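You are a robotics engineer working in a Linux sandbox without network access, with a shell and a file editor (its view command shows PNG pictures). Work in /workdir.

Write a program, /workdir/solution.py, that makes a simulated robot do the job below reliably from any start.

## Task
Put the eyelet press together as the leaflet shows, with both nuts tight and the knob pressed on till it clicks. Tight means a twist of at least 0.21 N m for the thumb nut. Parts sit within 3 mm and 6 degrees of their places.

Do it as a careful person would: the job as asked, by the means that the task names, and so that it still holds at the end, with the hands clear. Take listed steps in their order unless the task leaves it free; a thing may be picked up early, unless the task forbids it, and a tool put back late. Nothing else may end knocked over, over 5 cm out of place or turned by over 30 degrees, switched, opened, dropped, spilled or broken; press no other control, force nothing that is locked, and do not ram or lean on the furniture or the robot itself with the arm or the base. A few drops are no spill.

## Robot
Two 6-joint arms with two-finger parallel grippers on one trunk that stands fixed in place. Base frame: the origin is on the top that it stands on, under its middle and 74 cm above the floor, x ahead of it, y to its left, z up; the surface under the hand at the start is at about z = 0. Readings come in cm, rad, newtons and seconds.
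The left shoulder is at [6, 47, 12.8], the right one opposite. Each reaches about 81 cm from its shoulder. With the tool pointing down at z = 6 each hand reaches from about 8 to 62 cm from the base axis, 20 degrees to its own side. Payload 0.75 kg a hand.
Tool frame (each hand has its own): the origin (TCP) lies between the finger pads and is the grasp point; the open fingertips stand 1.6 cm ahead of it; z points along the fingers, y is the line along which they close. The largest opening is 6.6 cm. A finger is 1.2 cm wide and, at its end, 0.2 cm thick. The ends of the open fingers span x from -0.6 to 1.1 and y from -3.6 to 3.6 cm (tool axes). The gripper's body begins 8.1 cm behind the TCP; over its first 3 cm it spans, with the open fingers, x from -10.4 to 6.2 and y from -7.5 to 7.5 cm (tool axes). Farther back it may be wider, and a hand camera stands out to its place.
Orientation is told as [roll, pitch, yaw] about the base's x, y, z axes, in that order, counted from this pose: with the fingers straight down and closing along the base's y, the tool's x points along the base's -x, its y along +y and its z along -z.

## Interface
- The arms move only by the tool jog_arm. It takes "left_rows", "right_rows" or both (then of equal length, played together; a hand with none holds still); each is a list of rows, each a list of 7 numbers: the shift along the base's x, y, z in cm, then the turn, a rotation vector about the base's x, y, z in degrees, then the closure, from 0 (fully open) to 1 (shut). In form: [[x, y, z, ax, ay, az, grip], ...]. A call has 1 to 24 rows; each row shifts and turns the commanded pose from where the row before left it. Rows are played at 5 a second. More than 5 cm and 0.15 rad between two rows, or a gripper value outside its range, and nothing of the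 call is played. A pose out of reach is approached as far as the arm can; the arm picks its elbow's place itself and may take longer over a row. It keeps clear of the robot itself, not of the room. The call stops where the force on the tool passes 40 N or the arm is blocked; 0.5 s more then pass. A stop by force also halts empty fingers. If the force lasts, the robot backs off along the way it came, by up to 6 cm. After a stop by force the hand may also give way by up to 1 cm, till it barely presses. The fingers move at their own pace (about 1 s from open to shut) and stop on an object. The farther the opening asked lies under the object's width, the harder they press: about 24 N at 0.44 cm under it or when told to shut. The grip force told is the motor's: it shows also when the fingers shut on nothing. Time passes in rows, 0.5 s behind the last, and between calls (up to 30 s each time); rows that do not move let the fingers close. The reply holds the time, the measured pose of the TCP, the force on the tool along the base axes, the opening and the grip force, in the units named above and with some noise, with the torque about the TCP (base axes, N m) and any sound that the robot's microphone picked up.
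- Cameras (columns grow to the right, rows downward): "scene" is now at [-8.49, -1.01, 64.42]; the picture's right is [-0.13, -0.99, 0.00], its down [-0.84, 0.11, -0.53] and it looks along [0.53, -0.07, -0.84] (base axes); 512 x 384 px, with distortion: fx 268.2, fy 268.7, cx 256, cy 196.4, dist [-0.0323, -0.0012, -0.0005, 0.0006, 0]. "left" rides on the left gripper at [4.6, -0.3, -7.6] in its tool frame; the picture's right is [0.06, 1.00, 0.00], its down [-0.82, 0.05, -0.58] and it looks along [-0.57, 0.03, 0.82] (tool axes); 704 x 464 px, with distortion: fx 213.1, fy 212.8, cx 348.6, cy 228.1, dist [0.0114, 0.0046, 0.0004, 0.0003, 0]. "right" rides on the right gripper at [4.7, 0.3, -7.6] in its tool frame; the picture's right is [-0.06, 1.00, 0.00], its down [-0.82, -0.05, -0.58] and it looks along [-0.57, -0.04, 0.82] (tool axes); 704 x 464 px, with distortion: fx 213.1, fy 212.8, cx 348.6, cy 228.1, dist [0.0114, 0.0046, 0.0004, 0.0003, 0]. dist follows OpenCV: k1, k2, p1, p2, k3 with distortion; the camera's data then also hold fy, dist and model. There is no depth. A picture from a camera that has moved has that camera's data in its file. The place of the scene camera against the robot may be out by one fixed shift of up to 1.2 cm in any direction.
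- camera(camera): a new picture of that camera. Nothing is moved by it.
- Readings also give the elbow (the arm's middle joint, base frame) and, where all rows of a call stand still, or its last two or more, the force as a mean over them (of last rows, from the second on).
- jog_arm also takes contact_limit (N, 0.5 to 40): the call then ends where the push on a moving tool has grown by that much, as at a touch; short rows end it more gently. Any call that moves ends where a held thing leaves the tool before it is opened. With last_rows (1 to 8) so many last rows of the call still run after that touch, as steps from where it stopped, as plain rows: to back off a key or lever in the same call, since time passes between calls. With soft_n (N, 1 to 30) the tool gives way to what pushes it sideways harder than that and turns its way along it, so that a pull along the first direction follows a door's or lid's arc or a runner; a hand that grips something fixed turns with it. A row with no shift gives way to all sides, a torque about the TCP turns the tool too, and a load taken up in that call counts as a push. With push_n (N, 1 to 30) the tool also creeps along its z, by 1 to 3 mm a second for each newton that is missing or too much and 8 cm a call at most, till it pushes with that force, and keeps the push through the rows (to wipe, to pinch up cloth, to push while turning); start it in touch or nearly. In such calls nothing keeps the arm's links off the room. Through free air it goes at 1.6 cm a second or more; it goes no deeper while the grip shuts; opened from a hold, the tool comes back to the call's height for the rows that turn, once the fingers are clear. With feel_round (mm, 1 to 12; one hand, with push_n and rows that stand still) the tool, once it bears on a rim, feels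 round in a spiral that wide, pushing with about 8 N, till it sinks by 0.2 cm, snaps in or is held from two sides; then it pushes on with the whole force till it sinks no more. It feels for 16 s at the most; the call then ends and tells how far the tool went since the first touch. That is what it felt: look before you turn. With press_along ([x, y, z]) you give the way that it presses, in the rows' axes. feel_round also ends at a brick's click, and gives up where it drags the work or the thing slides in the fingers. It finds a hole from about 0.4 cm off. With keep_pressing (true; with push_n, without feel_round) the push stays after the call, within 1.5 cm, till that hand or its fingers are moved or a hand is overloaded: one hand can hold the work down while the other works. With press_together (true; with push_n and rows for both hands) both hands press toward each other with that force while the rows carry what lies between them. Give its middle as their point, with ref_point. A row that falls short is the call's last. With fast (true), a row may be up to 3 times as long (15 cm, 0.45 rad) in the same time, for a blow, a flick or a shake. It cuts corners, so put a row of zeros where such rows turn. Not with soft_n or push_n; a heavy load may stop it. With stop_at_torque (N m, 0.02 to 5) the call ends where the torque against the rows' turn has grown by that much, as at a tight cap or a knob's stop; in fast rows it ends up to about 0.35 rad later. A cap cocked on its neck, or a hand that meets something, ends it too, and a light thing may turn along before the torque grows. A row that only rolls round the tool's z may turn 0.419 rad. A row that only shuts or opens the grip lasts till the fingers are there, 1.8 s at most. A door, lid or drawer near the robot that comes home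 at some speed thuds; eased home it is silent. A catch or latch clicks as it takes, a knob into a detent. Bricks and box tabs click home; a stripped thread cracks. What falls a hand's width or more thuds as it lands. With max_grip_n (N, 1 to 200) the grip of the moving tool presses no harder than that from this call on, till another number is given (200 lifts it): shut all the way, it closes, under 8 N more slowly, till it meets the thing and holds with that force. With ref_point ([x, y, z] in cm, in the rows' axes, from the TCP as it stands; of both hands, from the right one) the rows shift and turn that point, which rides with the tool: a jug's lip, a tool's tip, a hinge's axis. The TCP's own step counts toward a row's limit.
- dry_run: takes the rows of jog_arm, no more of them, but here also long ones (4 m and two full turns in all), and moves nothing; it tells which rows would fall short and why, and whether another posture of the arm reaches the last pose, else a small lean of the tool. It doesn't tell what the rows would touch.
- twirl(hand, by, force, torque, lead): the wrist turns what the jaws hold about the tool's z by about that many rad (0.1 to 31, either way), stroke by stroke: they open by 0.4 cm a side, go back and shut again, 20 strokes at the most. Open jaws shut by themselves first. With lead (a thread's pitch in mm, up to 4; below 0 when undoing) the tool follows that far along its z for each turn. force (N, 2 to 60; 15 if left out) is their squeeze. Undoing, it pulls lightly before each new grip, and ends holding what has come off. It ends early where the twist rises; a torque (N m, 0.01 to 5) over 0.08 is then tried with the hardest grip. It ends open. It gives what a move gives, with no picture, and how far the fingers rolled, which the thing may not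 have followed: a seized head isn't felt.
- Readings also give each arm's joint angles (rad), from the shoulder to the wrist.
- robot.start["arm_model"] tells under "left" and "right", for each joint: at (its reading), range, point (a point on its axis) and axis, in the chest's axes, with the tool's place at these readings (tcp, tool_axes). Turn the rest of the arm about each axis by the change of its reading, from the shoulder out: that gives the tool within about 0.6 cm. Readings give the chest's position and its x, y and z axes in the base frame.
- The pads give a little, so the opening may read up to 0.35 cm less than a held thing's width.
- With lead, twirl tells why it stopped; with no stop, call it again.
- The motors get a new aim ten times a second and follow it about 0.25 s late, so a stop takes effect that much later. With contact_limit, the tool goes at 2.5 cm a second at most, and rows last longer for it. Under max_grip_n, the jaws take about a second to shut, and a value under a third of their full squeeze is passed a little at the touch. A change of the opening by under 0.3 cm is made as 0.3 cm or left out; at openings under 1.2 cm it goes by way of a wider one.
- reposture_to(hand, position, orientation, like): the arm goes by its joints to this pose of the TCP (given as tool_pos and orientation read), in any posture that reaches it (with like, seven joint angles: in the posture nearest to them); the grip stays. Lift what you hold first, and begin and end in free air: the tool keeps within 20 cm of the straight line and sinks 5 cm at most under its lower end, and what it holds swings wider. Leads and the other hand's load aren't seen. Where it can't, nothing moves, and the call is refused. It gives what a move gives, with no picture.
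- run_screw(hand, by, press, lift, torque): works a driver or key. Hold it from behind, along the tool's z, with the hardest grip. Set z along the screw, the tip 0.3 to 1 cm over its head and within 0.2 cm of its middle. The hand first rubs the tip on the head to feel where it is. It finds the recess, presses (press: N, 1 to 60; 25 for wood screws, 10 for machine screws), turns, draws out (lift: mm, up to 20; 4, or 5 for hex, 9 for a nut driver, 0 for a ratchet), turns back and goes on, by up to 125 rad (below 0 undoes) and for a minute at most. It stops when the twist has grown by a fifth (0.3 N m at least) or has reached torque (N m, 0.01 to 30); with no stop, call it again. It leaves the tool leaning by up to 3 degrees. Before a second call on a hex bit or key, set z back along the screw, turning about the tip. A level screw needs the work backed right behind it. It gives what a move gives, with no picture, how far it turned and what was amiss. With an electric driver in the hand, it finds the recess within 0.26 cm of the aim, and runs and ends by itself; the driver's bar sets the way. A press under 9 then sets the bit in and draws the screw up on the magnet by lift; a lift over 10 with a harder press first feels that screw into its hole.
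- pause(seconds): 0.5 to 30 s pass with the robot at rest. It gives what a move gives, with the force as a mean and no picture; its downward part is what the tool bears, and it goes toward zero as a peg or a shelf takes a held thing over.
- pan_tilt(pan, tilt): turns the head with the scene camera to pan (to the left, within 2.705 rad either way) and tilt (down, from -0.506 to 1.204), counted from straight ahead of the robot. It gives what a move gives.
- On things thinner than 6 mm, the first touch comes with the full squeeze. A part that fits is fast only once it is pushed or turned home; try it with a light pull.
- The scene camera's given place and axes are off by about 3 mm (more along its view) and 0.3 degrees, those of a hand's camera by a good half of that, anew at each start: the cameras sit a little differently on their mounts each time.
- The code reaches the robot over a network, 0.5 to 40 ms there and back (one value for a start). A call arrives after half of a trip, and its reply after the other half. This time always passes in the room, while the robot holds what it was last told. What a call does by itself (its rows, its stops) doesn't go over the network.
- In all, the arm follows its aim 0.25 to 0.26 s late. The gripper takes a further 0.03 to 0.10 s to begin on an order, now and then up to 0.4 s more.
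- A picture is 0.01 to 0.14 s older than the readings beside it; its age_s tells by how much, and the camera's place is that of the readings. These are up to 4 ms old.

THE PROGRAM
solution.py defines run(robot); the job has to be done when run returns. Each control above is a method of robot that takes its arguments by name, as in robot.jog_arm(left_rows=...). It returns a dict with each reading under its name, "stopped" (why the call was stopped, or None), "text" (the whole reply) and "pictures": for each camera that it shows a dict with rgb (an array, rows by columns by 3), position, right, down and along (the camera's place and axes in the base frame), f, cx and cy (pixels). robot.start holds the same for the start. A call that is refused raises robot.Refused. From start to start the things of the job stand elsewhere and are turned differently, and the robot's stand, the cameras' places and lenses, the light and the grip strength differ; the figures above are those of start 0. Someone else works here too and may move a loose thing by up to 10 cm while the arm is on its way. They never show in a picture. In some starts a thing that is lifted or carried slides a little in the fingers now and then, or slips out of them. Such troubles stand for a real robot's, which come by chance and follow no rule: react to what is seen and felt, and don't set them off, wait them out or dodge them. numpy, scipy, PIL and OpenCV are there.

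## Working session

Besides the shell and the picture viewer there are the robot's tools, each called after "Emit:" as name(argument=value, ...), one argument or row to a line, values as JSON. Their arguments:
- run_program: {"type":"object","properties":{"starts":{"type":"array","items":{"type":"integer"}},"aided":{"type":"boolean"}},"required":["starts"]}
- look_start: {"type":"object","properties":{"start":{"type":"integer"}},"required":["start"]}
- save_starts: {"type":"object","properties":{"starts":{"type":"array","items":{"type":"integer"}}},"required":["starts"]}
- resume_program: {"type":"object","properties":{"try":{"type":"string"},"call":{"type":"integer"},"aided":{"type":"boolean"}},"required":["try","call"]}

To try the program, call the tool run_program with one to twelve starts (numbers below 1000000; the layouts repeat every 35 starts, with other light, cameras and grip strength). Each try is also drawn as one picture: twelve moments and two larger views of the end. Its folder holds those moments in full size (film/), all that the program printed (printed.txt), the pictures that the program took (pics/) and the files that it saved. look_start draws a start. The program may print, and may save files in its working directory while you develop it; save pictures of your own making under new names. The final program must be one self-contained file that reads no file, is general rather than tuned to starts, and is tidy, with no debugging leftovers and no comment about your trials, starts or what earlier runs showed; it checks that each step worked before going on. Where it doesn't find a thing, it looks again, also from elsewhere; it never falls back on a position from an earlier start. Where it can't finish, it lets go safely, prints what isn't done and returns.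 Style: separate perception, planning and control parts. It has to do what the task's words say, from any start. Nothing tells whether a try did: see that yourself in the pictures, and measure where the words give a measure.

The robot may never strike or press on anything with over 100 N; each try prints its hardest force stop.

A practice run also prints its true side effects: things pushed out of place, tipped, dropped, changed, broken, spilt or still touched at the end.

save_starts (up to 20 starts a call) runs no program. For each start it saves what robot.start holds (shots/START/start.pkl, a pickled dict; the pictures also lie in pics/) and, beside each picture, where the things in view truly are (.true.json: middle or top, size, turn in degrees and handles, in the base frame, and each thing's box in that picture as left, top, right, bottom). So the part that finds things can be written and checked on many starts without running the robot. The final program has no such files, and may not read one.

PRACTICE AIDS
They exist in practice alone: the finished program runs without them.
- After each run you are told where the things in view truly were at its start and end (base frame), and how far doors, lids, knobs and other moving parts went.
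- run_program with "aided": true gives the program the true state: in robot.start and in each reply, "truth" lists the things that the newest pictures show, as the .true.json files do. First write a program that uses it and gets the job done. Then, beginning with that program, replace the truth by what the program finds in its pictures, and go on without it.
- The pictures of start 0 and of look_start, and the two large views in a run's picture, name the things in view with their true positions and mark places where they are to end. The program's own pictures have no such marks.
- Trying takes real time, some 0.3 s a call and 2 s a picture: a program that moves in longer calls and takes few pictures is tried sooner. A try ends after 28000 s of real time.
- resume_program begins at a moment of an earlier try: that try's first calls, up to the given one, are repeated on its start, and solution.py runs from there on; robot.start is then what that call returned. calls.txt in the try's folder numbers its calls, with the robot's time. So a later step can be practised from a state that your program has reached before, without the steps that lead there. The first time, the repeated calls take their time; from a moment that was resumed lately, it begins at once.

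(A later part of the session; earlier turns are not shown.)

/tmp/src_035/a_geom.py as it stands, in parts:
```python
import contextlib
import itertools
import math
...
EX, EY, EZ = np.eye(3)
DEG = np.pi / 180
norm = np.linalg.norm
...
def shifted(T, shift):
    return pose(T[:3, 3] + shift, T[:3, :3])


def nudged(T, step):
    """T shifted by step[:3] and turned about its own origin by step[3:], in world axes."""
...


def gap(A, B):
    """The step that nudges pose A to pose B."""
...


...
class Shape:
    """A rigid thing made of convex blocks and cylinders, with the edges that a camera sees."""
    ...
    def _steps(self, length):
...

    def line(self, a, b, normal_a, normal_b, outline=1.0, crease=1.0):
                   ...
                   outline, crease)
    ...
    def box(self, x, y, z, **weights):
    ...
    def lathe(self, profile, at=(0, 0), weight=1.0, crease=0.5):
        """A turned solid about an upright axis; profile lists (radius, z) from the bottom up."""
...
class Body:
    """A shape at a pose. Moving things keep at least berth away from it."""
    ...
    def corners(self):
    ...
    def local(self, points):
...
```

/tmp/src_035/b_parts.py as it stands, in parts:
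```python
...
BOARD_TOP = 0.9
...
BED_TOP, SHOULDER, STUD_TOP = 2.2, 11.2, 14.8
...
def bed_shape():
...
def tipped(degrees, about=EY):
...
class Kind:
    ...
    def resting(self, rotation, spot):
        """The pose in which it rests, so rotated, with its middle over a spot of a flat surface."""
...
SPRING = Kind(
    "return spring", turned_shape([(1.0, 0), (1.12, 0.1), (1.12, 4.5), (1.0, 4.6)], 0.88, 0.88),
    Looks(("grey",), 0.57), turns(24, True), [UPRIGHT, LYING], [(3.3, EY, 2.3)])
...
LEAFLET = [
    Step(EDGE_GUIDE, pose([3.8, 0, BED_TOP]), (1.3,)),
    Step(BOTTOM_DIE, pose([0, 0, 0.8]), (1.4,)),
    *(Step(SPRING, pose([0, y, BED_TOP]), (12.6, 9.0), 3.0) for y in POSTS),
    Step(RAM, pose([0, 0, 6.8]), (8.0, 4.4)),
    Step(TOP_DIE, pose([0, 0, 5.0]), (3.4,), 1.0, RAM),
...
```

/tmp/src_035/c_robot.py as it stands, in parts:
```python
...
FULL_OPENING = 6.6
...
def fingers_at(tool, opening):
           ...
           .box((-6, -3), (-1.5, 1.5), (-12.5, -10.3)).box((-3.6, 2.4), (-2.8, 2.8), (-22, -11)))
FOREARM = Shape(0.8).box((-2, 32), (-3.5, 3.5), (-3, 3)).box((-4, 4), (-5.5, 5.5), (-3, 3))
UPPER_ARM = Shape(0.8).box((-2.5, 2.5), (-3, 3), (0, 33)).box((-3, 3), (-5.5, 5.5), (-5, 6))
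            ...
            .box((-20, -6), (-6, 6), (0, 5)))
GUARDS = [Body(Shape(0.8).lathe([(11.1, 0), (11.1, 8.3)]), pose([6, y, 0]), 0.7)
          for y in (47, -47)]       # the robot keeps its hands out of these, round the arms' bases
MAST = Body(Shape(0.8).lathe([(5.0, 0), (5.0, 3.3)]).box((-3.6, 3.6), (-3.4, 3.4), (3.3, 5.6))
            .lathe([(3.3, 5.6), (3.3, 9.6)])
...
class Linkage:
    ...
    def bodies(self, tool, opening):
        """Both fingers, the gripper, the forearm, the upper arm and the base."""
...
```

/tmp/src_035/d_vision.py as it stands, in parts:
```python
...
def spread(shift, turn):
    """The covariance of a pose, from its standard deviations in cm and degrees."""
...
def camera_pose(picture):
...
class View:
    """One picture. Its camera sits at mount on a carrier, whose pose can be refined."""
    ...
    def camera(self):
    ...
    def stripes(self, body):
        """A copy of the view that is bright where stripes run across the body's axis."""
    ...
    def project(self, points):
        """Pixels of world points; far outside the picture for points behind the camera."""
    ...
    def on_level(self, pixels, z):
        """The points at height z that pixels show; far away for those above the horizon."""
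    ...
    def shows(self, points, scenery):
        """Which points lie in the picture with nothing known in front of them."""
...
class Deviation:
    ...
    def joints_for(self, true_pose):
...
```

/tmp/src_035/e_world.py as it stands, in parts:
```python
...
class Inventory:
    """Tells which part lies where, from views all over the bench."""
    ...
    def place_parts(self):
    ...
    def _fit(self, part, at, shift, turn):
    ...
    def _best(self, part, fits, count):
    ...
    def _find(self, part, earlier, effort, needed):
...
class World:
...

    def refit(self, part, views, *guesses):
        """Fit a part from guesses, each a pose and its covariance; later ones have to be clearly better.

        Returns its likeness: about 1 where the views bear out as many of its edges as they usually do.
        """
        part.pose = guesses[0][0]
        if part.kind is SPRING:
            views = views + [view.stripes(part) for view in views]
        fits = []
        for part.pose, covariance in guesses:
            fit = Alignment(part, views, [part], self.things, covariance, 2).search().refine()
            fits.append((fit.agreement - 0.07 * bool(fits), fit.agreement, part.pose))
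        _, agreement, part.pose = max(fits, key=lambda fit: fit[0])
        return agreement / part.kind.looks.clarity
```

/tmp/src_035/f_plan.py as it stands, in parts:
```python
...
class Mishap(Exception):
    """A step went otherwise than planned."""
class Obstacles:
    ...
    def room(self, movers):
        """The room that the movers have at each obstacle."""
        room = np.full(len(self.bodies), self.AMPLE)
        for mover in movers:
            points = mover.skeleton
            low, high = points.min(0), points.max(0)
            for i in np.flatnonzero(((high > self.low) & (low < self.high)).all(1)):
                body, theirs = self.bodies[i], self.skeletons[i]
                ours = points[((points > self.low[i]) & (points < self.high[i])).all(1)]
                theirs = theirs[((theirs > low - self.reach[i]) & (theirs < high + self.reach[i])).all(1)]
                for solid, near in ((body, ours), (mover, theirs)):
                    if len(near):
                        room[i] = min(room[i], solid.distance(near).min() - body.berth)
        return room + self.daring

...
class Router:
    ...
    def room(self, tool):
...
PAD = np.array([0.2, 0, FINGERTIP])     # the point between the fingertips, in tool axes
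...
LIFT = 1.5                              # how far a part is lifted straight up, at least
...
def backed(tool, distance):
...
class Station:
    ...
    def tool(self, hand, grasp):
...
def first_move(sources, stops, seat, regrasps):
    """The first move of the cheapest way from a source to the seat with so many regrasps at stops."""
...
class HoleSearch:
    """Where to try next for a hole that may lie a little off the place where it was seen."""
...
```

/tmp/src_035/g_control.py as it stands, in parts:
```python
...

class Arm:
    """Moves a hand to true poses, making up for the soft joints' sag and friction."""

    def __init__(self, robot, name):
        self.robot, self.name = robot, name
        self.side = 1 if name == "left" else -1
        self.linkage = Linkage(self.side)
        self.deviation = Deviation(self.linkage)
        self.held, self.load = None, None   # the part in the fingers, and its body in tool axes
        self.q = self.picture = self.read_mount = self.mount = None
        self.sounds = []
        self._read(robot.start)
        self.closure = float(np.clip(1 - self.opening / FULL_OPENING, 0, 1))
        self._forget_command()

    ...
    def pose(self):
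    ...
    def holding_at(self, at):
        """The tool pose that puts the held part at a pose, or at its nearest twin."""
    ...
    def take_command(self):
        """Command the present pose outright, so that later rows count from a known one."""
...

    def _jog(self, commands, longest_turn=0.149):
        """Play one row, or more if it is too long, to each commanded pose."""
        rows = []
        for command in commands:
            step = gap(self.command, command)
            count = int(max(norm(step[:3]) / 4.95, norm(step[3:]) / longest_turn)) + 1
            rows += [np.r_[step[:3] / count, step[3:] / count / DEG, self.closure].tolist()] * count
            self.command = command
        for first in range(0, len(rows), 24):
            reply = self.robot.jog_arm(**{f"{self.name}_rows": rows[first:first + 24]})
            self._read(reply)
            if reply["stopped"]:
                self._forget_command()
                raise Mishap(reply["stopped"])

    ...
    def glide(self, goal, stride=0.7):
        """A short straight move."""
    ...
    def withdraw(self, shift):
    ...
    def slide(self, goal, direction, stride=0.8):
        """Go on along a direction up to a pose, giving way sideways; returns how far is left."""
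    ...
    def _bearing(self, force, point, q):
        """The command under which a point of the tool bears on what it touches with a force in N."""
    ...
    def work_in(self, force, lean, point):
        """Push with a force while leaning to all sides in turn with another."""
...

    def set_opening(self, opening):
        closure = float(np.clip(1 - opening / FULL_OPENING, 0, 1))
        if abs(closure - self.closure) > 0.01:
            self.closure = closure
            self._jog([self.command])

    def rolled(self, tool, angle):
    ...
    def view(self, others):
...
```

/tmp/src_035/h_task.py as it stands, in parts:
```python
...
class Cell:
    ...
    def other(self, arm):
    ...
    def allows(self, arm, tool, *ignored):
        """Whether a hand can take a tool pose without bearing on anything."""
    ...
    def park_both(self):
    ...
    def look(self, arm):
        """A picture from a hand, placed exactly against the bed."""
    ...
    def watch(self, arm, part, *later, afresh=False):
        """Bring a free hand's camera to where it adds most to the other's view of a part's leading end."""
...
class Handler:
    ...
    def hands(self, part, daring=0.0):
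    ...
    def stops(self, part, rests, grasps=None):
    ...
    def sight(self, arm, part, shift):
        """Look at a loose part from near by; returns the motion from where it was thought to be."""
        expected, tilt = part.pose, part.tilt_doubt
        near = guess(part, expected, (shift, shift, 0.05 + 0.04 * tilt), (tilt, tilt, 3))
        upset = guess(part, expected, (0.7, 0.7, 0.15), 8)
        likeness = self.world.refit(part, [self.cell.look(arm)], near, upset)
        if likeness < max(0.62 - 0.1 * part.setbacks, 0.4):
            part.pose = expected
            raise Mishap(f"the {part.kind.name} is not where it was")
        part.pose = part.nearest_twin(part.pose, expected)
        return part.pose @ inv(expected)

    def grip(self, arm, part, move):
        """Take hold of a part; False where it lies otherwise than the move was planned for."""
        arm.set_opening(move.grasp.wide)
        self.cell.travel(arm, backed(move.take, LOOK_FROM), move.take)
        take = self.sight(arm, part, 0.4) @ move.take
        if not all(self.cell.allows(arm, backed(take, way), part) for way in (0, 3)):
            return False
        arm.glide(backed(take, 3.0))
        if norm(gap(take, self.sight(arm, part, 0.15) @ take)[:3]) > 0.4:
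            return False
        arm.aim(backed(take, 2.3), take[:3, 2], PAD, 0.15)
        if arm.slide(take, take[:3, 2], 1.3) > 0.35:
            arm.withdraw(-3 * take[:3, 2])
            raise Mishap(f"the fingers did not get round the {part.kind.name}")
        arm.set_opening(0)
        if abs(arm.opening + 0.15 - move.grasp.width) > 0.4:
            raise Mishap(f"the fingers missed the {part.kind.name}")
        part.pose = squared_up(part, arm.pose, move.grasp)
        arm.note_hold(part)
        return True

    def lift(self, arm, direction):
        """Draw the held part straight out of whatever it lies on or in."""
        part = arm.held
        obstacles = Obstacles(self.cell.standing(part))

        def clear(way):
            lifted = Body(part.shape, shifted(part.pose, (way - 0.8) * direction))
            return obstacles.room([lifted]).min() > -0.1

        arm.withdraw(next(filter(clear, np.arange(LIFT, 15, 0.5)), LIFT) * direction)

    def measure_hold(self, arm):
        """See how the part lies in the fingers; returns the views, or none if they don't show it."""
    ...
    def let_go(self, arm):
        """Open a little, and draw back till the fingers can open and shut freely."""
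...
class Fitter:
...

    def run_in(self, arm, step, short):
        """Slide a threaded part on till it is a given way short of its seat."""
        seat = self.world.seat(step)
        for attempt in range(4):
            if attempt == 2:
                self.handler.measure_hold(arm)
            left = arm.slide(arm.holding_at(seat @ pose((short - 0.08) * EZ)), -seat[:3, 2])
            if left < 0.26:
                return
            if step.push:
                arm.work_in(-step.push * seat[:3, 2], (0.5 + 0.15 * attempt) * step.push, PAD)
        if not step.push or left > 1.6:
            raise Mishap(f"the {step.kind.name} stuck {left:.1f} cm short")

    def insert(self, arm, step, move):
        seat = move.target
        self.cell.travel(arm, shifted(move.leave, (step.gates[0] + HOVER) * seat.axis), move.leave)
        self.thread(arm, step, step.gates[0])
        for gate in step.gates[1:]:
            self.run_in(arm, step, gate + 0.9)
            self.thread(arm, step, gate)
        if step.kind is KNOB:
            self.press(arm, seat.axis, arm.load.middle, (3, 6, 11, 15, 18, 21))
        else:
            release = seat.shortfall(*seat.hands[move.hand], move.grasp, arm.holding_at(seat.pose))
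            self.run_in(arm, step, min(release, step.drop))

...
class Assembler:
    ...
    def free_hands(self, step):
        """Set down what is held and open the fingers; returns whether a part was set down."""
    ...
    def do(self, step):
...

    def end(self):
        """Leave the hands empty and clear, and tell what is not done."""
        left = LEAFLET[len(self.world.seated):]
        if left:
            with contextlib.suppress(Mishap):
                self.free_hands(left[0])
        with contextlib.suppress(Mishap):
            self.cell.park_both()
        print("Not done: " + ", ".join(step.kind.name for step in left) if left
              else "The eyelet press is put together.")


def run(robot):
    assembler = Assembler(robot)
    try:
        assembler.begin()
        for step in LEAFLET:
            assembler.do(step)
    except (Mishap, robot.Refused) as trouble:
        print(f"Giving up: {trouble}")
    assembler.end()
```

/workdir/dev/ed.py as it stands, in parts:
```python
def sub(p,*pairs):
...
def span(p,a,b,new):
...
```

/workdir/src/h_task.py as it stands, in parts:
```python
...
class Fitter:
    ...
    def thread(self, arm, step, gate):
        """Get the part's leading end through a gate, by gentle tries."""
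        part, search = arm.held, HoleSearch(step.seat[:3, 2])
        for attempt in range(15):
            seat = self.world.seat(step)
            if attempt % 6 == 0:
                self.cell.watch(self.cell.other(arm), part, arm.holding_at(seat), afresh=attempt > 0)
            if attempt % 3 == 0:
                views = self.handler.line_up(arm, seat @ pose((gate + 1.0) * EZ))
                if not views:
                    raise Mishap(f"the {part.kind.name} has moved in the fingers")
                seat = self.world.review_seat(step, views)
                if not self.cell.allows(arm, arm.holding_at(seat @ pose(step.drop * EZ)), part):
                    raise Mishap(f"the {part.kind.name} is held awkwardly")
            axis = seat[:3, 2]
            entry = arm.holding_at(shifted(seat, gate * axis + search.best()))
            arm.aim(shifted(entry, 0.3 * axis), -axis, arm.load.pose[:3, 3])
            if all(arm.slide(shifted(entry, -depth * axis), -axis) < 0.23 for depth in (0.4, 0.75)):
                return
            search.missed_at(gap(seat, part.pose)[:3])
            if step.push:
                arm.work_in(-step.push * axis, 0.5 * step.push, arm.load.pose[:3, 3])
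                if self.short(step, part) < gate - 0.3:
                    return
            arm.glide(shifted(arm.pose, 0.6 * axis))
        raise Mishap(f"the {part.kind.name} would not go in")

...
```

```bash
cd /workdir && cat dev/ed.py && python3 - <<'E'
exec(open('dev/ed.py').read())
sub('src/e_world.py','''    def refit(self, part, views, *guesses):
        """Fit a part from guesses, each a pose and its covariance; later ones have to be clearly better.

        Returns its likeness: about 1 where the views bear out as many of its edges as they usually do.
        """
        part.pose = guesses[0][0]
        if part.kind is SPRING:
            views = views + [view.stripes(part) for view in views]
''','''    def refit(self, part, views, *guesses, margin=0.07):
        """Fit a part from guesses, each a pose and its covariance; the first leads by a margin.

        Returns its likeness: about 1 where the views bear out the usual share of its edges.
        """
        part.pose = guesses[0][0]
        if part.kind is SPRING:     # its outline is ragged, and its coils pass for its ends
            views, margin = views + [view.stripes(part) for view in views], max(margin, 0.13)
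''','fit.agreement - 0.07 * bool(fits)','fit.agreement - margin * bool(fits)')
sub('src/h_task.py','''        likeness = self.world.refit(part, [self.cell.look(arm)], near, upset)
''','''        margin = 0.18 if abs(expected[2, 2]) > 0.999 else 0.07      # what stands level stays so
        likeness = self.world.refit(part, [self.cell.look(arm)], near, upset, margin=margin)
''','''        arm.glide(backed(take, 3.0))
        if norm(gap(take, self.sight(arm, part, 0.15) @ take)[:3]) > 0.4:
            return False
''','''        if not arm.may_reach(backed(take, 2.3), backed(take, -0.1)):
            self.failed.append(move.take)
            arm.take_command()
            return False
        arm.glide(backed(take, 3.0))
        change = gap(take, self.sight(arm, part, 0.15) @ take)
        if norm(change[:3]) > 0.4 or norm(change[3:]) > 10 * DEG:
            return False
''')
span('src/h_task.py','    def run_in(','    def insert(','''    def run_in(self, arm, step, short):
        """Slide a threaded part on till it is a given way short of its seat.

        Where it binds, it is worked in, or held lightly so that it can find its own line.
        """
        seat, left = self.world.seat(step), np.inf
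        axis = seat[:3, 2]
        for attempt in range(12):
            if attempt == 2:
                self.handler.measure_hold(arm)
            before, left = left, arm.slide(arm.holding_at(seat @ pose((short - 0.08) * EZ)), -axis)
            if left < 0.26 or attempt > 0 and short + left < step.drop:
                return
            if step.push:
                arm.work_in(-step.push * axis, min(0.5 + 0.15 * attempt, 1) * step.push, PAD)
            else:
                arm.set_opening(0, LIGHT_GRIP)
            if attempt > 2 and left > before - 0.2:
                break
        if not step.push or left > 1.6:
            raise Mishap(f"the {step.kind.name} stuck {left:.1f} cm short")

''')
sub('src/h_task.py','''            self.run_in(arm, step, gate + 0.9)
''','''            self.run_in(arm, step, gate + 0.9)
            arm.set_opening(0)
''','''        arm.withdraw(next(filter(clear, np.arange(LIFT, 15, 0.5)), LIFT) * direction)
''','''        arm.withdraw(next(filter(clear, np.arange(LIFT, 15, 0.5)), LIFT) * direction)
        arm.set_opening(0)
''')
sub('src/g_control.py','''class Arm:
''','''FULL_GRIP, LIGHT_GRIP = 200, 10     # N


class Arm:
''','''        self.sounds = []
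''','''        self.sounds, self.grip = [], FULL_GRIP
''','def _jog(self, commands, longest_turn=0.149):','def _jog(self, commands, longest_turn=0.149, **options):',
'''rows[first:first + 24]})''','''rows[first:first + 24]}, **options)''',
'''    def set_opening(self, opening):
        closure = float(np.clip(1 - opening / FULL_OPENING, 0, 1))
        if abs(closure - self.closure) > 0.01:
            self.closure = closure
            self._jog([self.command])
''','''    def set_opening(self, opening, grip=FULL_GRIP):
        closure = float(np.clip(1 - opening / FULL_OPENING, 0, 1))
        options = {} if grip == self.grip else {"max_grip_n": grip}
        if options or abs(closure - self.closure) > 0.01:
            self.closure, self.grip = closure, grip
            self._jog([self.command], **options)
''','''    def _jog(self,''','''    def _row(self, step):
        return np.r_[step[:3], step[3:] / DEG, self.closure].tolist()

    def may_reach(self, *path):
        """Whether the robot, which shields its own body, would let the hand go through poses."""
        rows = [self._row(gap(*pair)) for pair in itertools.pairwise((self.pose, *path))]
        return "fall short" not in self.robot.dry_run(**{f"{self.name}_rows": rows})["text"]

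    def _jog(self,''','''[np.r_[step[:3] / count, step[3:] / count / DEG, self.closure].tolist()] * count''','''[self._row(step / count)] * count''')
sub('src/c_robot.py','''GUARDS = [Body(Shape(0.8).lathe([(11.1, 0), (11.1, 8.3)]), pose([6, y, 0]), 0.7)
          for y in (47, -47)]       # the robot keeps its hands out of these, round the arms' bases
''','''# The robot keeps its hands out of these spaces round the arms' bases.
GUARDS = [Body(Shape(0.8).lathe([(11.1, 0), (11.1, 8.3)]).box((-20, -6), (-6, 6), (0, 8.3)),
               pose([6, y, 0]), 0.7) for y in (47, -47)]
''')
span('src/h_task.py','    def end(self):','def run(robot)','''    def end(self):
        """Leave the hands empty and clear, and tell what is not done."""
        left = LEAFLET[len(self.world.seated):]
        regardless = contextlib.suppress(Mishap, self.cell.robot.Refused)
        if left:
            with regardless:
                self.free_hands(left[0])
        for arm in self.arms:
            if arm.held:
                with regardless:
                    arm.slide(shifted(arm.pose, -arm.held.corners[:, 2].min() * EZ), -EZ)
                with regardless:
                    self.handler.let_go(arm)
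        with regardless:
            self.cell.park_both()
        print("Not done: " + ", ".join(step.kind.name for step in left) if left
              else "The eyelet press is put together.")


''')
sub('src/h_task.py','''        print(f"Giving up: {trouble}")
    assembler.end()''','''        print(f"Giving up: {trouble}")
    finally:
        assembler.end()''')
E
sed -n '/def run_in/,/def come_down/p' src/h_task.py | tail -22; cat src/d_vision.py; awk 'length>100{print FILENAME":"FNR": "length}' src/*.py | wc -l
```

```text
def sub(p,*pairs):
    p='/workdir/'+p; s=open(p).read()
    for a,b in zip(pairs[::2],pairs[1::2]):
        assert s.count(a)==1,(p,a,s.count(a)); s=s.replace(a,b)
    open(p,'w').write(s)
def span(p,a,b,new):
    p='/workdir/'+p; s=open(p).read(); i=s.index(a); j=s.index(b,i+1) if b else len(s); open(p,'w').write(s[:i]+new+s[j:])
            else:
                arm.set_opening(0, LIGHT_GRIP)
            if attempt > 2 and left > before - 0.2:
                break
        if not step.push or left > 1.6:
            raise Mishap(f"the {step.kind.name} stuck {left:.1f} cm short")

    def insert(self, arm, step, move):
        seat = move.target
        self.cell.travel(arm, shifted(move.leave, (step.gates[0] + HOVER) * seat.axis), move.leave)
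        self.thread(arm, step, step.gates[0])
        for gate in step.gates[1:]:
            self.run_in(arm, step, gate + 0.9)
            arm.set_opening(0)
            self.thread(arm, step, gate)
        if step.kind is KNOB:
            self.press(arm, seat.axis, arm.load.middle, (3, 6, 11, 15, 18, 21))
        else:
            release = seat.shortfall(*seat.hands[move.hand], move.grasp, arm.holding_at(seat.pose))
            self.run_in(arm, step, min(release, step.drop))

    def come_down(self, arm, tool, direction, opening):


# ======================================================================================
# Perception, first half: fitting known shapes to the edges in pictures.
# ======================================================================================

def spread(shift, turn):
    """The covariance of a pose, from its standard deviations in cm and degrees."""
    return np.diag(np.r_[np.broadcast_to(shift, 3), np.broadcast_to(turn, 3) * DEG] ** 2)


def spread_in(frame, at, shift, turn):
    """The covariance of a pose that may shift along the axes of a frame and turn about them."""
    effect = np.kron(np.eye(2), frame[:3, :3])
    effect[:3, 3:] = np.cross(frame[:3, :3].T, at[:3, 3] - frame[:3, 3]).T
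    return effect @ spread(shift, turn) @ effect.T


def camera_pose(picture):
    u, _, v = np.linalg.svd(np.c_[picture["right"], picture["down"], picture["along"]])
    return pose(picture["position"], u @ v)


class View:
    """One picture. Its camera sits at mount on a carrier, whose pose can be refined."""

    DIRECTIONS = 8

    def __init__(self, picture, carrier, mount, blinds):
        self.picture, self.pose, self.mount = picture, carrier, mount
        self.blinds = blinds    # the parts of the robot that may be in the way
        self.focal = np.array([picture["f"], picture.get("fy", picture["f"])])
        self.centre = np.array([picture["cx"], picture["cy"]]) - 0.5
        self.dist = np.asarray(picture.get("dist", np.zeros(5)), float)
        self.rgb = np.asarray(picture["rgb"])
        self.size = np.array(self.rgb.shape[1::-1])

    @property
    def camera(self):
        return self.pose @ self.mount

    @property
    def eye(self):
        return self.camera[:3, 3]

    @cached_property
    def image(self):
        return cv2.GaussianBlur(self.rgb.astype(np.float32), (0, 0), 0.6)

    @cached_property
    def edge_distance(self):
        """For each direction of edge, every pixel's distance from one, in quarter pixels."""
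        soft = cv2.GaussianBlur(np.sqrt(self.image + 10) * 16, (0, 0), 0.6)
        dx, dy = (cv2.Sobel(soft, -1, *order) for order in ((1, 0), (0, 1)))
        edges = cv2.Canny((8 * dx).astype(np.int16), (8 * dy).astype(np.int16), 110, 220,
                          L2gradient=True) > 0
        doubled = np.arctan2(2 * (dx * dy)[edges].sum(1), (dx * dx - dy * dy)[edges].sum(1))
        maps = []
        for i in range(self.DIRECTIONS):
            free = np.ones(edges.shape, np.uint8)
            free[edges] = np.cos(doubled - 2 * np.pi * i / self.DIRECTIONS) < 0.55
            maps.append(cv2.distanceTransform(free, cv2.DIST_L2, 3))
        return (4 * np.array(maps).clip(0, 63)).astype(np.uint8)

    def stripes(self, body):
        """A copy of the view that is bright where stripes run across the body's axis."""
        a, b = self.project(body.middle + np.outer([-0.4, 0.4], body.pose[:3, 2]))
        half = np.rint((b - a).clip(-40, 40) / 2).astype(int)
        size = np.abs(half).max() + 1
        kernel = np.zeros((2 * size + 1,) * 2, np.uint8)
        cv2.line(kernel, (size - half).tolist(), (size + half).tolist(), 1)
        grey = self.rgb.mean(2, dtype=np.float32)
        light, dark = (cv2.morphologyEx(grey, way, kernel) for way in (cv2.MORPH_CLOSE, cv2.MORPH_OPEN))
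        depth = cv2.GaussianBlur(80 * np.tanh(3 * (light - dark) / (light + 20)), (0, 0), 0.8)
        return View({**self.picture, "rgb": np.dstack([depth] * 3)}, self.pose, self.mount, self.blinds)

    def project(self, points):
        """Pixels of world points; far outside the picture for points behind the camera."""
        local = apply(inv(self.camera), points)
        flat = local[..., :2] / np.maximum(local[..., 2:], 1e-3)
        r2 = np.minimum((flat ** 2).sum(-1, keepdims=True), 6)
        k1, k2, p1, p2, _ = self.dist
        skew = 2 * flat.clip(-3, 3) @ [[p2], [p1]]
        return (flat * (1 + k1 * r2 + k2 * r2 ** 2 + skew) + r2 * [p2, p1]) * self.focal + self.centre

    def slopes(self, points):
        """How each point's pixel changes as the point moves: n x 2 x 3."""
        camera = self.camera
        local = apply(inv(camera), points)[:, :, None]
        axes = camera[:3, :3].T
        return self.focal[:, None] * (axes[:2] - local[:, :2] / local[:, 2:] * axes[2]) / local[:, 2:]

    def on_level(self, pixels, z):
        """The points at height z that pixels show; far away for those above the horizon."""
        bent = (np.reshape(pixels, (-1, 1, 2)) - self.centre) / self.focal
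        flat = cv2.undistortPoints(bent, np.eye(3), self.dist)[:, 0]
        rays = np.c_[flat, np.ones(len(flat))] @ self.camera[:3, :3].T
        return self.eye + rays * (z - self.eye[2]) / np.minimum(rays[:, 2:], -1e-2)

    def shows(self, points, scenery):
        """Which points lie in the picture with nothing known in front of them."""
        pixels, eye = self.project(points), self.eye
        seen = ((pixels > 3) & (pixels < self.size - 4)).all(1)
        for bodies, grow in ((self.blinds[:2], 0.08), (self.blinds[2:], 0.5), (scenery, -0.02)):
            for body in bodies:
                if seen.any():
                    seen[seen] = ~body.hides(eye, points[seen], grow)
        return seen

    def find_edges(self, pixels, normals, reach):
        """The offset of the likeliest edge along each normal, and how distinct it is (0 to 1)."""
        steps = np.arange(-reach - 1, reach + 1.01, 0.5)
        at = (pixels[:, None] + normals[:, None] * steps[:, None]).astype(np.float32)
        profile = cv2.remap(self.image, at[..., 0], at[..., 1], cv2.INTER_CUBIC,
                            borderMode=cv2.BORDER_REPLICATE)
        contrast = norm(profile[:, 2:] - profile[:, :-2], axis=2)
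        before, here, after = contrast[:, :-2], contrast[:, 1:-1], contrast[:, 2:]
        steps = steps[2:-2]
        merit = ((here > before) & (here >= after)) * np.sqrt(here) * np.exp(-(steps / reach) ** 2)
        best = np.arange(len(pixels)), merit.argmax(1)
        bend = np.minimum(before[best] - 2 * here[best] + after[best], -1e-6)
        offset = steps[best[1]] + (0.25 * (before[best] - after[best]) / bend).clip(-0.5, 0.5)
        return offset, ((here[best] - 3) / 12).clip(0, 1) * (merit[best] > 0)


class Outline:
    """The edges of some bodies that one view shows, kept in the frame of the first body."""

    MOST_WEIGHT = 60    # keeps a near view from drowning a far one

    def __init__(self, view, bodies, scenery, step=3.0):
        self.view, self.anchor = view, bodies[0]
        found = []
        for body in bodies:
            points, tangents, outward, weights = body.shape.contour(body.local(view.eye))
            R = body.pose[:3, :3]
            found.append(np.c_[apply(body.pose, points), body.shape.spacing * tangents @ R.T,
                               outward @ R.T, weights])
        found = np.vstack(found)
        length = norm(view.project(found[:, :3] + found[:, 3:6]) - view.project(found[:, :3]), axis=1)
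        found = found[np.diff(np.floor(np.cumsum(np.minimum(length / step, 1))), prepend=0) > 0]
        others = [body for body in scenery if body not in bodies]
        found = found[view.shows(found[:, :3], [*bodies, *others])]
        R = self.anchor.pose[:3, :3]
        self.points, self.tangents = self.anchor.local(found[:, :3]), found[:, 3:6] @ R
        self.outward = found[:, 6:9] @ R
        self.weights = found[:, 9] / (1 + found[:, 9].sum() / self.MOST_WEIGHT)

    def __len__(self):
        return len(self.points)

    def in_picture(self, pivot=np.zeros(3)):
        """Pixels, normals, and the pixels' motion (n x 2 x 6) as the bodies move about a pivot."""
        points = apply(self.anchor.pose, self.points)
        slopes = self.view.slopes(points)
        along = np.einsum("nij,nj->ni", slopes, self.tangents @ self.anchor.pose[:3, :3].T)
        motion = np.concatenate([slopes, np.cross((points - pivot)[:, None], slopes)], axis=2)
        return self.view.project(points), unit(along[:, ::-1] * [1, -1]), motion

    def sides(self, across):
        """Whether each normal points out of the bodies (1), into them (-1), or along a face (0)."""
        return np.sign((across[:, :3] @ self.anchor.pose[:3, :3] * self.outward).sum(1))

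    def support(self):
        """The weight of the edges that the picture bears out, and that of all of them."""
        offset, distinct = self.view.find_edges(*self.in_picture()[:2], 2.0)
        return np.array([self.weights @ (distinct * np.exp(-offset ** 2 / 2)), self.weights.sum()])


class Alignment:
    """Moves one thing, a view or a body, till the bodies' edges lie on those in the pictures."""

    NOISE, STOUTNESS = 0.5, 0.5     # pixels

    def __init__(self, mover, views, bodies, scenery, covariance, step=3.0):
        self.mover, self.start, self.covariance = mover, mover.pose, covariance
        self.views, self.bodies, self.scenery, self.step = views, bodies, scenery, step
        self.sign = -1 if isinstance(mover, View) else 1
        self.information = np.zeros((6, 6))
        self.outlines = self._trace()

    def _trace(self):
        outlines = (Outline(view, self.bodies, self.scenery, self.step) for view in self.views)
        return [outline for outline in outlines if len(outline) > 3]

    def search(self, tries=600):
        """A wide search among random poses that narrows round the better ones."""
        if not self.outlines:
            return self
        root = np.linalg.cholesky(self.covariance)
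        groups = []
        for outline in self.outlines:
            stride = 1 + len(outline) * len(self.outlines) // 220
            pixels, normals, motion = (v[::stride] for v in outline.in_picture(self.start[:3, 3]))
            direction = np.arctan2(normals[:, 1], normals[:, 0]) / np.pi * View.DIRECTIONS
            groups.append((outline.view, pixels, np.rint(direction).astype(int) % View.DIRECTIONS,
                           self.sign * motion @ root, stride * outline.weights[::stride]))
        total = sum(group[4].sum() for group in groups) + 5
        stiffness = sum(np.einsum("n,nij,nik->jk", g[4], g[3], g[3]) for g in groups) / total

        def merit(steps, blur):
            nearness = 1 / (1 + (np.arange(256, dtype=np.float32) / 4 / blur) ** 2)
            value = -0.003 * (steps ** 2).sum(1)
            for view, pixels, direction, motion, weights in groups:
                at = (pixels[:, :, None] + 0.5 + motion @ steps.T).astype(int)
                x, y = (at[:, i].clip(0, view.size[i] - 1) for i in range(2))
                value += weights @ nearness[view.edge_distance[direction[:, None], y, x]] / total
            return value

        random = np.random.default_rng(0)
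        pool = np.zeros((1, 6))
        for stride_px, blur, kept in ((1e3, 4, 60), (5, 3, 40), (3, 2, 25), (2, 1.5, 12), (1, 1, 1)):
            mutation = np.linalg.cholesky(np.linalg.inv(np.eye(6) + stiffness / stride_px ** 2))
            offspring = random.choice(pool, tries) + random.normal(size=(tries, 6)) @ mutation.T
            pool = np.vstack([pool, offspring])
            pool = pool[np.argsort(-merit(pool, blur))[:kept]]
        self.mover.pose = nudged(self.start, root @ pool[0])
        self.outlines = self._trace()
        return self

    def refine(self, reaches=(3, 2, 1.5)):
        """Robust least squares on edges found to a fraction of a pixel.

        In each view the bodies may look a little stouter or slimmer than they are.
        """
        count = len(self.outlines)
        prior = np.eye(6 + count) / self.STOUTNESS ** 2
        prior[:6, :6] = np.linalg.inv(self.covariance)
        for reach in reaches if self.outlines else ():
            rows = []
            for outline, own in zip(self.outlines, np.eye(count)):
                pixels, normals, motion = outline.in_picture(self.mover.pose[:3, 3])
                offset, distinct = outline.view.find_edges(pixels, normals, reach)
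                across = np.einsum("ni,nij->nj", normals, motion)
                rows.append(np.c_[self.sign * across, np.outer(outline.sides(across), own), offset,
                                  distinct * outline.weights / self.NOISE ** 2])
            rows = np.vstack(rows)
            J, offset, step = rows[:, :-2], rows[:, -2], np.zeros(6 + count)
            pull = prior[:, :6] @ gap(self.mover.pose, self.start)
            for _ in range(4):
                weights = rows[:, -1] / (1 + ((offset - J @ step) / (0.5 * reach)) ** 2) ** 2
                information = J.T @ (J * weights[:, None])
                step = np.linalg.solve(information + prior, J.T @ (weights * offset) + pull)
            self.mover.pose, self.information = nudged(self.mover.pose, step[:6]), information[:6, :6]
        return self

    @property
    def agreement(self):
        """The share of the edges that the pictures bear out."""
        borne, total = sum((outline.support() for outline in self.outlines), np.array([0, 3.0]))
        return borne / total


class Deviation:
    """How a hand's true pose differs from its readings, learnt from the hand's pictures.

    The state holds an offset for each joint, a shift of the whole arm against the bed, and a
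    remainder that holds near the present pose only.
    """

    REMAINDER = spread(0.1, 0.2)

    def __init__(self, linkage):
        self.linkage = linkage
        self.state = np.zeros(15)
        self.covariance = np.diag(np.r_[DEG * np.array([0.8, 0.8, 0.8, 2, 2, 3]), 0.7, 0.7, 0.2,
                                        np.zeros(6)] ** 2)
        self.covariance[9:, 9:] = self.REMAINDER

    @property
    def _nudge(self):
        return self.state[9:] + np.r_[self.state[6:9], 0, 0, 0]

    def true_pose(self, q):
        return nudged(self.linkage.tool(q + self.state[:6]), self._nudge)

    def joints_for(self, true_pose):
        return self.linkage.joints(nudged(true_pose, -self._nudge)) - self.state[:6]

    def travel(self, turned):
        """Let the remainder fade as the joints turn."""
        kept = np.r_[np.ones(9), np.full(6, math.exp(-turned / 0.5))]
        self.state *= kept
        self.covariance *= np.outer(kept, kept)
        self.covariance[9:, 9:] += (1 - kept[-1] ** 2) * self.REMAINDER

    def allow_slide(self, distance):
        """Allow for the board having slid on the table."""
        self.covariance[[0, 6, 7], [0, 6, 7]] += (distance * np.array([0.01, 1, 1])) ** 2

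    def _effect(self, q):
        return np.hstack([self.linkage.jacobian(q + self.state[:6]), np.eye(6)[:, :3], np.eye(6)])

    def doubt(self, q):
        """The covariance of the true pose."""
        effect = self._effect(q)
        return effect @ self.covariance @ effect.T

    def learn(self, q, seen_pose, information):
        doubt = self.doubt(q)
        gain = self.covariance @ self._effect(q).T @ np.linalg.inv(doubt)
        for _ in range(3):
            self.state += gain @ gap(self.true_pose(q), seen_pose)
        left = np.linalg.inv(np.linalg.inv(doubt) + information)
        self.covariance -= gain @ (doubt - left) @ gain.T
        self.covariance[9:, 9:] += spread(0.03, 0.06)
40
```

```bash
cd /workdir && awk 'length>100{print substr(FILENAME,5,1)":"$0}' src/*.py
```

```text
a:                rows = [[*at, z, r, *normal, weight] for r, z in start + self._steps(norm(run)) * run]
b:    Looks(("brass",), 0.75), turns(24), [UPRIGHT, LYING, tipped(31), tipped(158)], [(2.2, EY, 2.8)], weight=0.8)
b:    Looks(("grey",), 0.75, (0, 135)), turns(24), [UPRIGHT, tipped(80), INVERTED], [(4.1, EY, 2.4)], weight=0.8)
b:    Looks(("blue",), 0.76), turns(2), [UPRIGHT, LYING, INVERTED, tipped(146, EX)], [(4.0, EX, 4.2)], weight=2.4)
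b:    Looks(("red",), 0.76), turns(24), [UPRIGHT, LYING, INVERTED], [(2.4, EY, 3.0), (1.8, EZ, 3.6), (1.8, -EZ, 3.6)])
c:GRIPPER = (Shape(0.8).box((-2.3, 2.1), (-7.5, 7.5), (-11, -8.1)).box((-2.3, 2.1), (-4, 4), (-9, -7.3))
d:        light, dark = (cv2.morphologyEx(grey, way, kernel) for way in (cv2.MORPH_CLOSE, cv2.MORPH_OPEN))
d:        return View({**self.picture, "rgb": np.dstack([depth] * 3)}, self.pose, self.mount, self.blinds)
d:        return (flat * (1 + k1 * r2 + k2 * r2 ** 2 + skew) + r2 * [p2, p1]) * self.focal + self.centre
d:        return self.focal[:, None] * (axes[:2] - local[:, :2] / local[:, 2:] * axes[2]) / local[:, 2:]
d:        length = norm(view.project(found[:, :3] + found[:, 3:6]) - view.project(found[:, :3]), axis=1)
d:        for stride_px, blur, kept in ((1e3, 4, 60), (5, 3, 40), (3, 2, 25), (2, 1.5, 12), (1, 1, 1)):
d:            self.mover.pose, self.information = nudged(self.mover.pose, step[:6]), information[:6, :6]
e:    """A view at half size: each pixel's colour in the palette, and whether known things explain it."""
e:        """The pose shifted level to where the part takes in most of a blob, and how much that is."""
e:    """The pose of a part that is within so many degrees of a way of resting, set true; else its own."""
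e:    level = max((rest[2] @ turn for rest in rests for turn in part.kind.turns), key=lambda way: way @ up)
e:                    self._find(part, [at for kind, at in earlier if kind is part.kind], effort, needed)
e:        """What tells against a fit: it overlaps other things, leaves a rim over, or has the wrong shade."""
e:        best = self._best(part, [self._fit(part, at, (0.4, 0.4, 0.3), (3, 3, 10)) for at in guesses], 4)
e:                bed = Body(bed_shape(), pose(view.on_level(middle, BOARD_TOP + BED_TOP)[0] - BED_TOP * EZ))
e:            self.refit(host, views, (at, spread(0.06, (0.7, 0.3, 0.3))), (at, spread(0.15, (4, 1, 0.7))))
f:                theirs = theirs[((theirs > low - self.reach[i]) & (theirs < high + self.reach[i])).all(1)]
f:        return max((shifted(tool, 4.5 * way) for way in (EZ, -tool[:3, 2], *directions)), key=roominess)
f:    """The first move of the cheapest way from a source to the seat with so many regrasps at stops."""
f:            taking, leaving = (np.array([best[s] + grasp_costs / 2 for s in layer]).reshape(len(layer), -1)
f:    for azimuth, pitch, distance in itertools.product(range(0, 360, 15), (12, 25, 40, 55), (16, 20, 26)):
g:        """Come up to a pose along a direction, again and again, till a point of the tool is in line.
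g:        """The command under which a point of the tool bears on what it touches with a force in N."""
g:        command = self._bearing(force, point, self.q if at is None else self.deviation.joints_for(at))
g:        """The last picture's camera at a tool pose, with the robot's parts that may be in the way."""
h:        """Bring a free hand's camera to where it adds most to the other's view of a part's leading end."""
h:        return View(picture, camera_pose(picture), pose(), self.arms[0].bodies + self.arms[1].bodies)
h:            Inventory(self.world, views, fixed + [arm.bodies[-1] for arm in self.arms]).place_parts()
h:                if move := first_move(sources, self.stops(part, kind.rests[:regrasps]), seat, regrasps):
h:        """See how the part lies in the fingers; returns the views, or none if they don't show it."""
h:            return obstacles.room([f for gape in (0, 2, 4) for f in fingers_at(tool, gape)]).min() > 0.3
h:                self.cell.watch(self.cell.other(arm), part, arm.holding_at(seat), afresh=attempt > 0)
h:            if all(self.cell.allows(arm, shifted(tool, way * axis), part) for way in (0, short + 3)):
h:        """Look for a step's part at its seat, if it was last seen there, and then all over the bench."""
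```

```bash
cd /workdir && python3 - <<'E'
exec(open('dev/ed.py').read())
sub('src/a_geom.py','import contextlib\n','''"""Puts the eyelet press together as its leaflet shows.

The parts are found by fitting their shapes to pictures from the head and both hands. One hand
then carries each part to its place while the other watches, since the arms' own readings are too
coarse for the fits. Each step is checked before the next, and tried anew if it has failed.

Sections: geometry, models of the kit and the robot, perception, planning, control, the job.
"""

import contextlib
''','''                rows = [[*at, z, r, *normal, weight] for r, z in start + self._steps(norm(run)) * run]
''','''                points = start + self._steps(norm(run)) * run
                rows = [[*at, z, r, *normal, weight] for r, z in points]
''')
sub('src/b_parts.py','tipped(158)], [(2.2','tipped(158)],\n    [(2.2','INVERTED], [(4.1','INVERTED],\n    [(4.1','EX)], [(4.0','EX)],\n    [(4.0','INVERTED], [(2.4','INVERTED],\n    [(2.4')
span('src/c_robot.py','GRIPPER =','FOREARM =','''GRIPPER = (Shape(0.8)
           .box((-2.3, 2.1), (-7.5, 7.5), (-11, -8.1)).box((-2.3, 2.1), (-4, 4), (-9, -7.3))
           .box((2, 6.2), (-0.9, 0.9), (-9.8, -7.6)).box((-10.6, -6), (-2.2, 2.2), (-13.7, -9))
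           .box((-6, -3), (-1.5, 1.5), (-12.5, -10.3)).box((-3.6, 2.4), (-2.8, 2.8), (-22, -11)))
''')
sub('src/d_vision.py',
'''        light, dark = (cv2.morphologyEx(grey, way, kernel) for way in (cv2.MORPH_CLOSE, cv2.MORPH_OPEN))
''','''        light = cv2.morphologyEx(grey, cv2.MORPH_CLOSE, kernel)
        dark = cv2.morphologyEx(grey, cv2.MORPH_OPEN, kernel)
''','''        return View({**self.picture, "rgb": np.dstack([depth] * 3)}, self.pose, self.mount, self.blinds)
''','''        picture = {**self.picture, "rgb": np.dstack([depth] * 3)}
        return View(picture, self.pose, self.mount, self.blinds)
''','''        return (flat * (1 + k1 * r2 + k2 * r2 ** 2 + skew) + r2 * [p2, p1]) * self.focal + self.centre
''','''        bent = flat * (1 + k1 * r2 + k2 * r2 ** 2 + skew) + r2 * [p2, p1]
        return bent * self.focal + self.centre
''','''        axes = camera[:3, :3].T
        return self.focal[:, None] * (axes[:2] - local[:, :2] / local[:, 2:] * axes[2]) / local[:, 2:]
''','''        axes, depth = camera[:3, :3].T, local[:, 2:]
        return self.focal[:, None] * (axes[:2] - local[:, :2] / depth * axes[2]) / depth
''','''        length = norm(view.project(found[:, :3] + found[:, 3:6]) - view.project(found[:, :3]), axis=1)
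''','''        starts, ends = view.project(found[:, :3]), view.project(found[:, :3] + found[:, 3:6])
        length = norm(ends - starts, axis=1)
''','''        for stride_px, blur, kept in ((1e3, 4, 60), (5, 3, 40), (3, 2, 25), (2, 1.5, 12), (1, 1, 1)):
''','''        for stride_px, blur, kept in self.ROUNDS:
''','''    NOISE, STOUTNESS = 0.5, 0.5     # pixels
''','''    NOISE, STOUTNESS = 0.5, 0.5     # pixels
    # Each round of the search has a stride and a blur in pixels, and keeps so many poses.
    ROUNDS = (1e3, 4, 60), (5, 3, 40), (3, 2, 25), (2, 1.5, 12), (1, 1, 1)
''','''            self.mover.pose, self.information = nudged(self.mover.pose, step[:6]), information[:6, :6]
''','''            self.mover.pose = nudged(self.mover.pose, step[:6])
            self.information = information[:6, :6]
''')
sub('src/e_world.py',
"each pixel's colour in the palette, and whether known things explain it.","each pixel's colour, and whether known things explain it.",
"The pose shifted level to where the part takes in most of a blob, and how much that is.","The most of a blob that a part takes in as it is shifted level, and its pose there.",
"The pose of a part that is within so many degrees of a way of resting, set true; else its own.","A part's pose, set true if it is within so many degrees of a way of resting.",
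'''    level = max((rest[2] @ turn for rest in rests for turn in part.kind.turns), key=lambda way: way @ up)
''','''    levels = [rest[2] @ turn for rest in rests for turn in part.kind.turns]
    level = max(levels, key=lambda way: way @ up)
''','''                    self._find(part, [at for kind, at in earlier if kind is part.kind], effort, needed)
''','''                    last_seen = [at for kind, at in earlier if kind is part.kind]
                    self._find(part, last_seen, effort, needed)
''',"What tells against a fit: it overlaps other things, leaves a rim over, or has the wrong shade.","What tells against a fit: overlap with other things, a rim left over, a wrong shade.",
'''        best = self._best(part, [self._fit(part, at, (0.4, 0.4, 0.3), (3, 3, 10)) for at in guesses], 4)
''','''        fits = [self._fit(part, at, (0.4, 0.4, 0.3), (3, 3, 10)) for at in guesses]
        best = self._best(part, fits, 4)
''','''                bed = Body(bed_shape(), pose(view.on_level(middle, BOARD_TOP + BED_TOP)[0] - BED_TOP * EZ))
''','''                top = view.on_level(middle, BOARD_TOP + BED_TOP)[0]
                bed = Body(bed_shape(), pose(top - BED_TOP * EZ))
''','''            self.refit(host, views, (at, spread(0.06, (0.7, 0.3, 0.3))), (at, spread(0.15, (4, 1, 0.7))))
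''','''            level, cocked = spread(0.06, (0.7, 0.3, 0.3)), spread(0.15, (4, 1, 0.7))
            self.refit(host, views, (at, level), (at, cocked))
''')
sub('src/f_plan.py','''                body, theirs = self.bodies[i], self.skeletons[i]
''','''                body, theirs, reach = self.bodies[i], self.skeletons[i], self.reach[i]
''','(theirs > low - self.reach[i]) & (theirs < high + self.reach[i])','(theirs > low - reach) & (theirs < high + reach)',
'''        return max((shifted(tool, 4.5 * way) for way in (EZ, -tool[:3, 2], *directions)), key=roominess)
''','''        ends = [shifted(tool, 4.5 * way) for way in (EZ, -tool[:3, 2], *directions)]
        return max(ends, key=roominess)
''',"with so many regrasps at stops.","with so many regrasps.",
'''            taking, leaving = (np.array([best[s] + grasp_costs / 2 for s in layer]).reshape(len(layer), -1)
''','''            taking, leaving = (np.array([(best[each] + grasp_costs / 2).ravel() for each in layer])
''','''    for azimuth, pitch, distance in itertools.product(range(0, 360, 15), (12, 25, 40, 55), (16, 20, 26)):
''','''    for azimuth, pitch, distance in itertools.product(
            range(0, 360, 15), (12, 25, 40, 55), (16, 20, 26)):
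''')
sub('src/g_control.py',"Come up to a pose along a direction, again and again, till a point of the tool is in line.","Keep coming up to a pose along a direction till a point of the tool is in line.",
"The command under which a point of the tool bears on what it touches with a force in N.","The command under which a point of the tool bears on a thing with a force in N.",
'''        command = self._bearing(force, point, self.q if at is None else self.deviation.joints_for(at))
''','''        q = self.q if at is None else self.deviation.joints_for(at)
        command = self._bearing(force, point, q)
''',"with the robot's parts that may be in the way.","with the robot's parts that it may see.")
sub('src/h_task.py',"Bring a free hand's camera to where it adds most to the other's view of a part's leading end.","Take a free hand's camera where it adds most to the other's view of a part's tip.",
'''        return View(picture, camera_pose(picture), pose(), self.arms[0].bodies + self.arms[1].bodies)
''','''        blinds = self.arms[0].bodies + self.arms[1].bodies
        return View(picture, camera_pose(picture), pose(), blinds)
''','''            Inventory(self.world, views, fixed + [arm.bodies[-1] for arm in self.arms]).place_parts()
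''','''            bases = [arm.bodies[-1] for arm in self.arms]
            Inventory(self.world, views, fixed + bases).place_parts()
''','''                if move := first_move(sources, self.stops(part, kind.rests[:regrasps]), seat, regrasps):
''','''                stops = self.stops(part, kind.rests[:regrasps])
                if move := first_move(sources, stops, seat, regrasps):
''',"returns the views, or none if they don't show it.","returns the views, if they show it there.",
'''            return obstacles.room([f for gape in (0, 2, 4) for f in fingers_at(tool, gape)]).min() > 0.3
''','''            return all(obstacles.room(fingers_at(tool, gape)).min() > 0.3 for gape in (0, 2, 4))
''','''                self.cell.watch(self.cell.other(arm), part, arm.holding_at(seat), afresh=attempt > 0)
''','''                self.cell.watch(watcher, part, arm.holding_at(seat), afresh=attempt > 0)
''','''        part, search = arm.held, HoleSearch(step.seat[:3, 2])
''','''        part, watcher, search = arm.held, self.cell.other(arm), HoleSearch(step.seat[:3, 2])
''','''            if all(self.cell.allows(arm, shifted(tool, way * axis), part) for way in (0, short + 3)):
''','''            ready = shifted(tool, (short + 3) * axis)
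            if self.cell.allows(arm, tool, part) and self.cell.allows(arm, ready, part):
''',"Look for a step's part at its seat, if it was last seen there, and then all over the bench.","Look for a step's part at its seat, if it was last seen there, then on the bench.")
E
awk 'length>100{print substr(FILENAME,5,1)":"$0}' src/*.py; cat dev/t17.py | head -40; (time python3 dev/t17.py 0 24 31) 2>&1 | tail -12 | cut -c1-220
```

```text
exec(open('/workdir/dev/lib.py').read()); exec(open('/workdir/dev/aid.py').read())
class FA: pass
for s in ([int(a) for a in sys.argv[2:]] or range(int(sys.argv[1]),35,2)):
    c=Cell.__new__(Cell); c.world=w=World(); c.arms=[FA(),FA()]
    for a,L in zip(c.arms,LK): a.linkage=L
    aided_world(w,json.load(open(f'/workdir/shots/{s}/pics/000_scene.true.json'))['things']); h=Handler(c); out=[]; t0=time.time()
    for st in LEAFLET:
        p=next(p for p in w.loose if p.kind is st.kind); o=''
        if p.pose is None: o='?'
        else:
          try:
            for k in range(5):
                m=h.plan(st,p); lean=angle_between(m.take[:3,2],-EZ)/DEG; room=Obstacles(c.standing(p)).room_for_arm(LK[m.hand],m.take,m.grasp.wide).min()
                o+='LR'[m.hand]+'%.0f'%lean+('!' if room<0 else '')
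                if isinstance(m.target,Seat): break
                p.pose=m.target.pose
          except Mishap: o+='NONE'
        if len(o)>3 or o=='?': out.append(st.kind.name.split()[-1]+':'+o)
        p.pose=w.seat(st); w.fix(p)
    print(s,'%.0fs'%(time.time()-t0),*out,flush=True)
24 59s spring:L33!
31 103s nut:R15!R42

real	2m42.:00s
user	2m43.001s
sys	0m0.148s
```

```bash
cd /workdir && python3 mk.py - && python3 -c "import solution" && rm -f trace.txt && rm -rf /tmp/src_037 && cp -r src /tmp/src_037 && df -h /workdir | tail -1
```

```text
/dev/vda        252G  4.6G   77G   6% /
```

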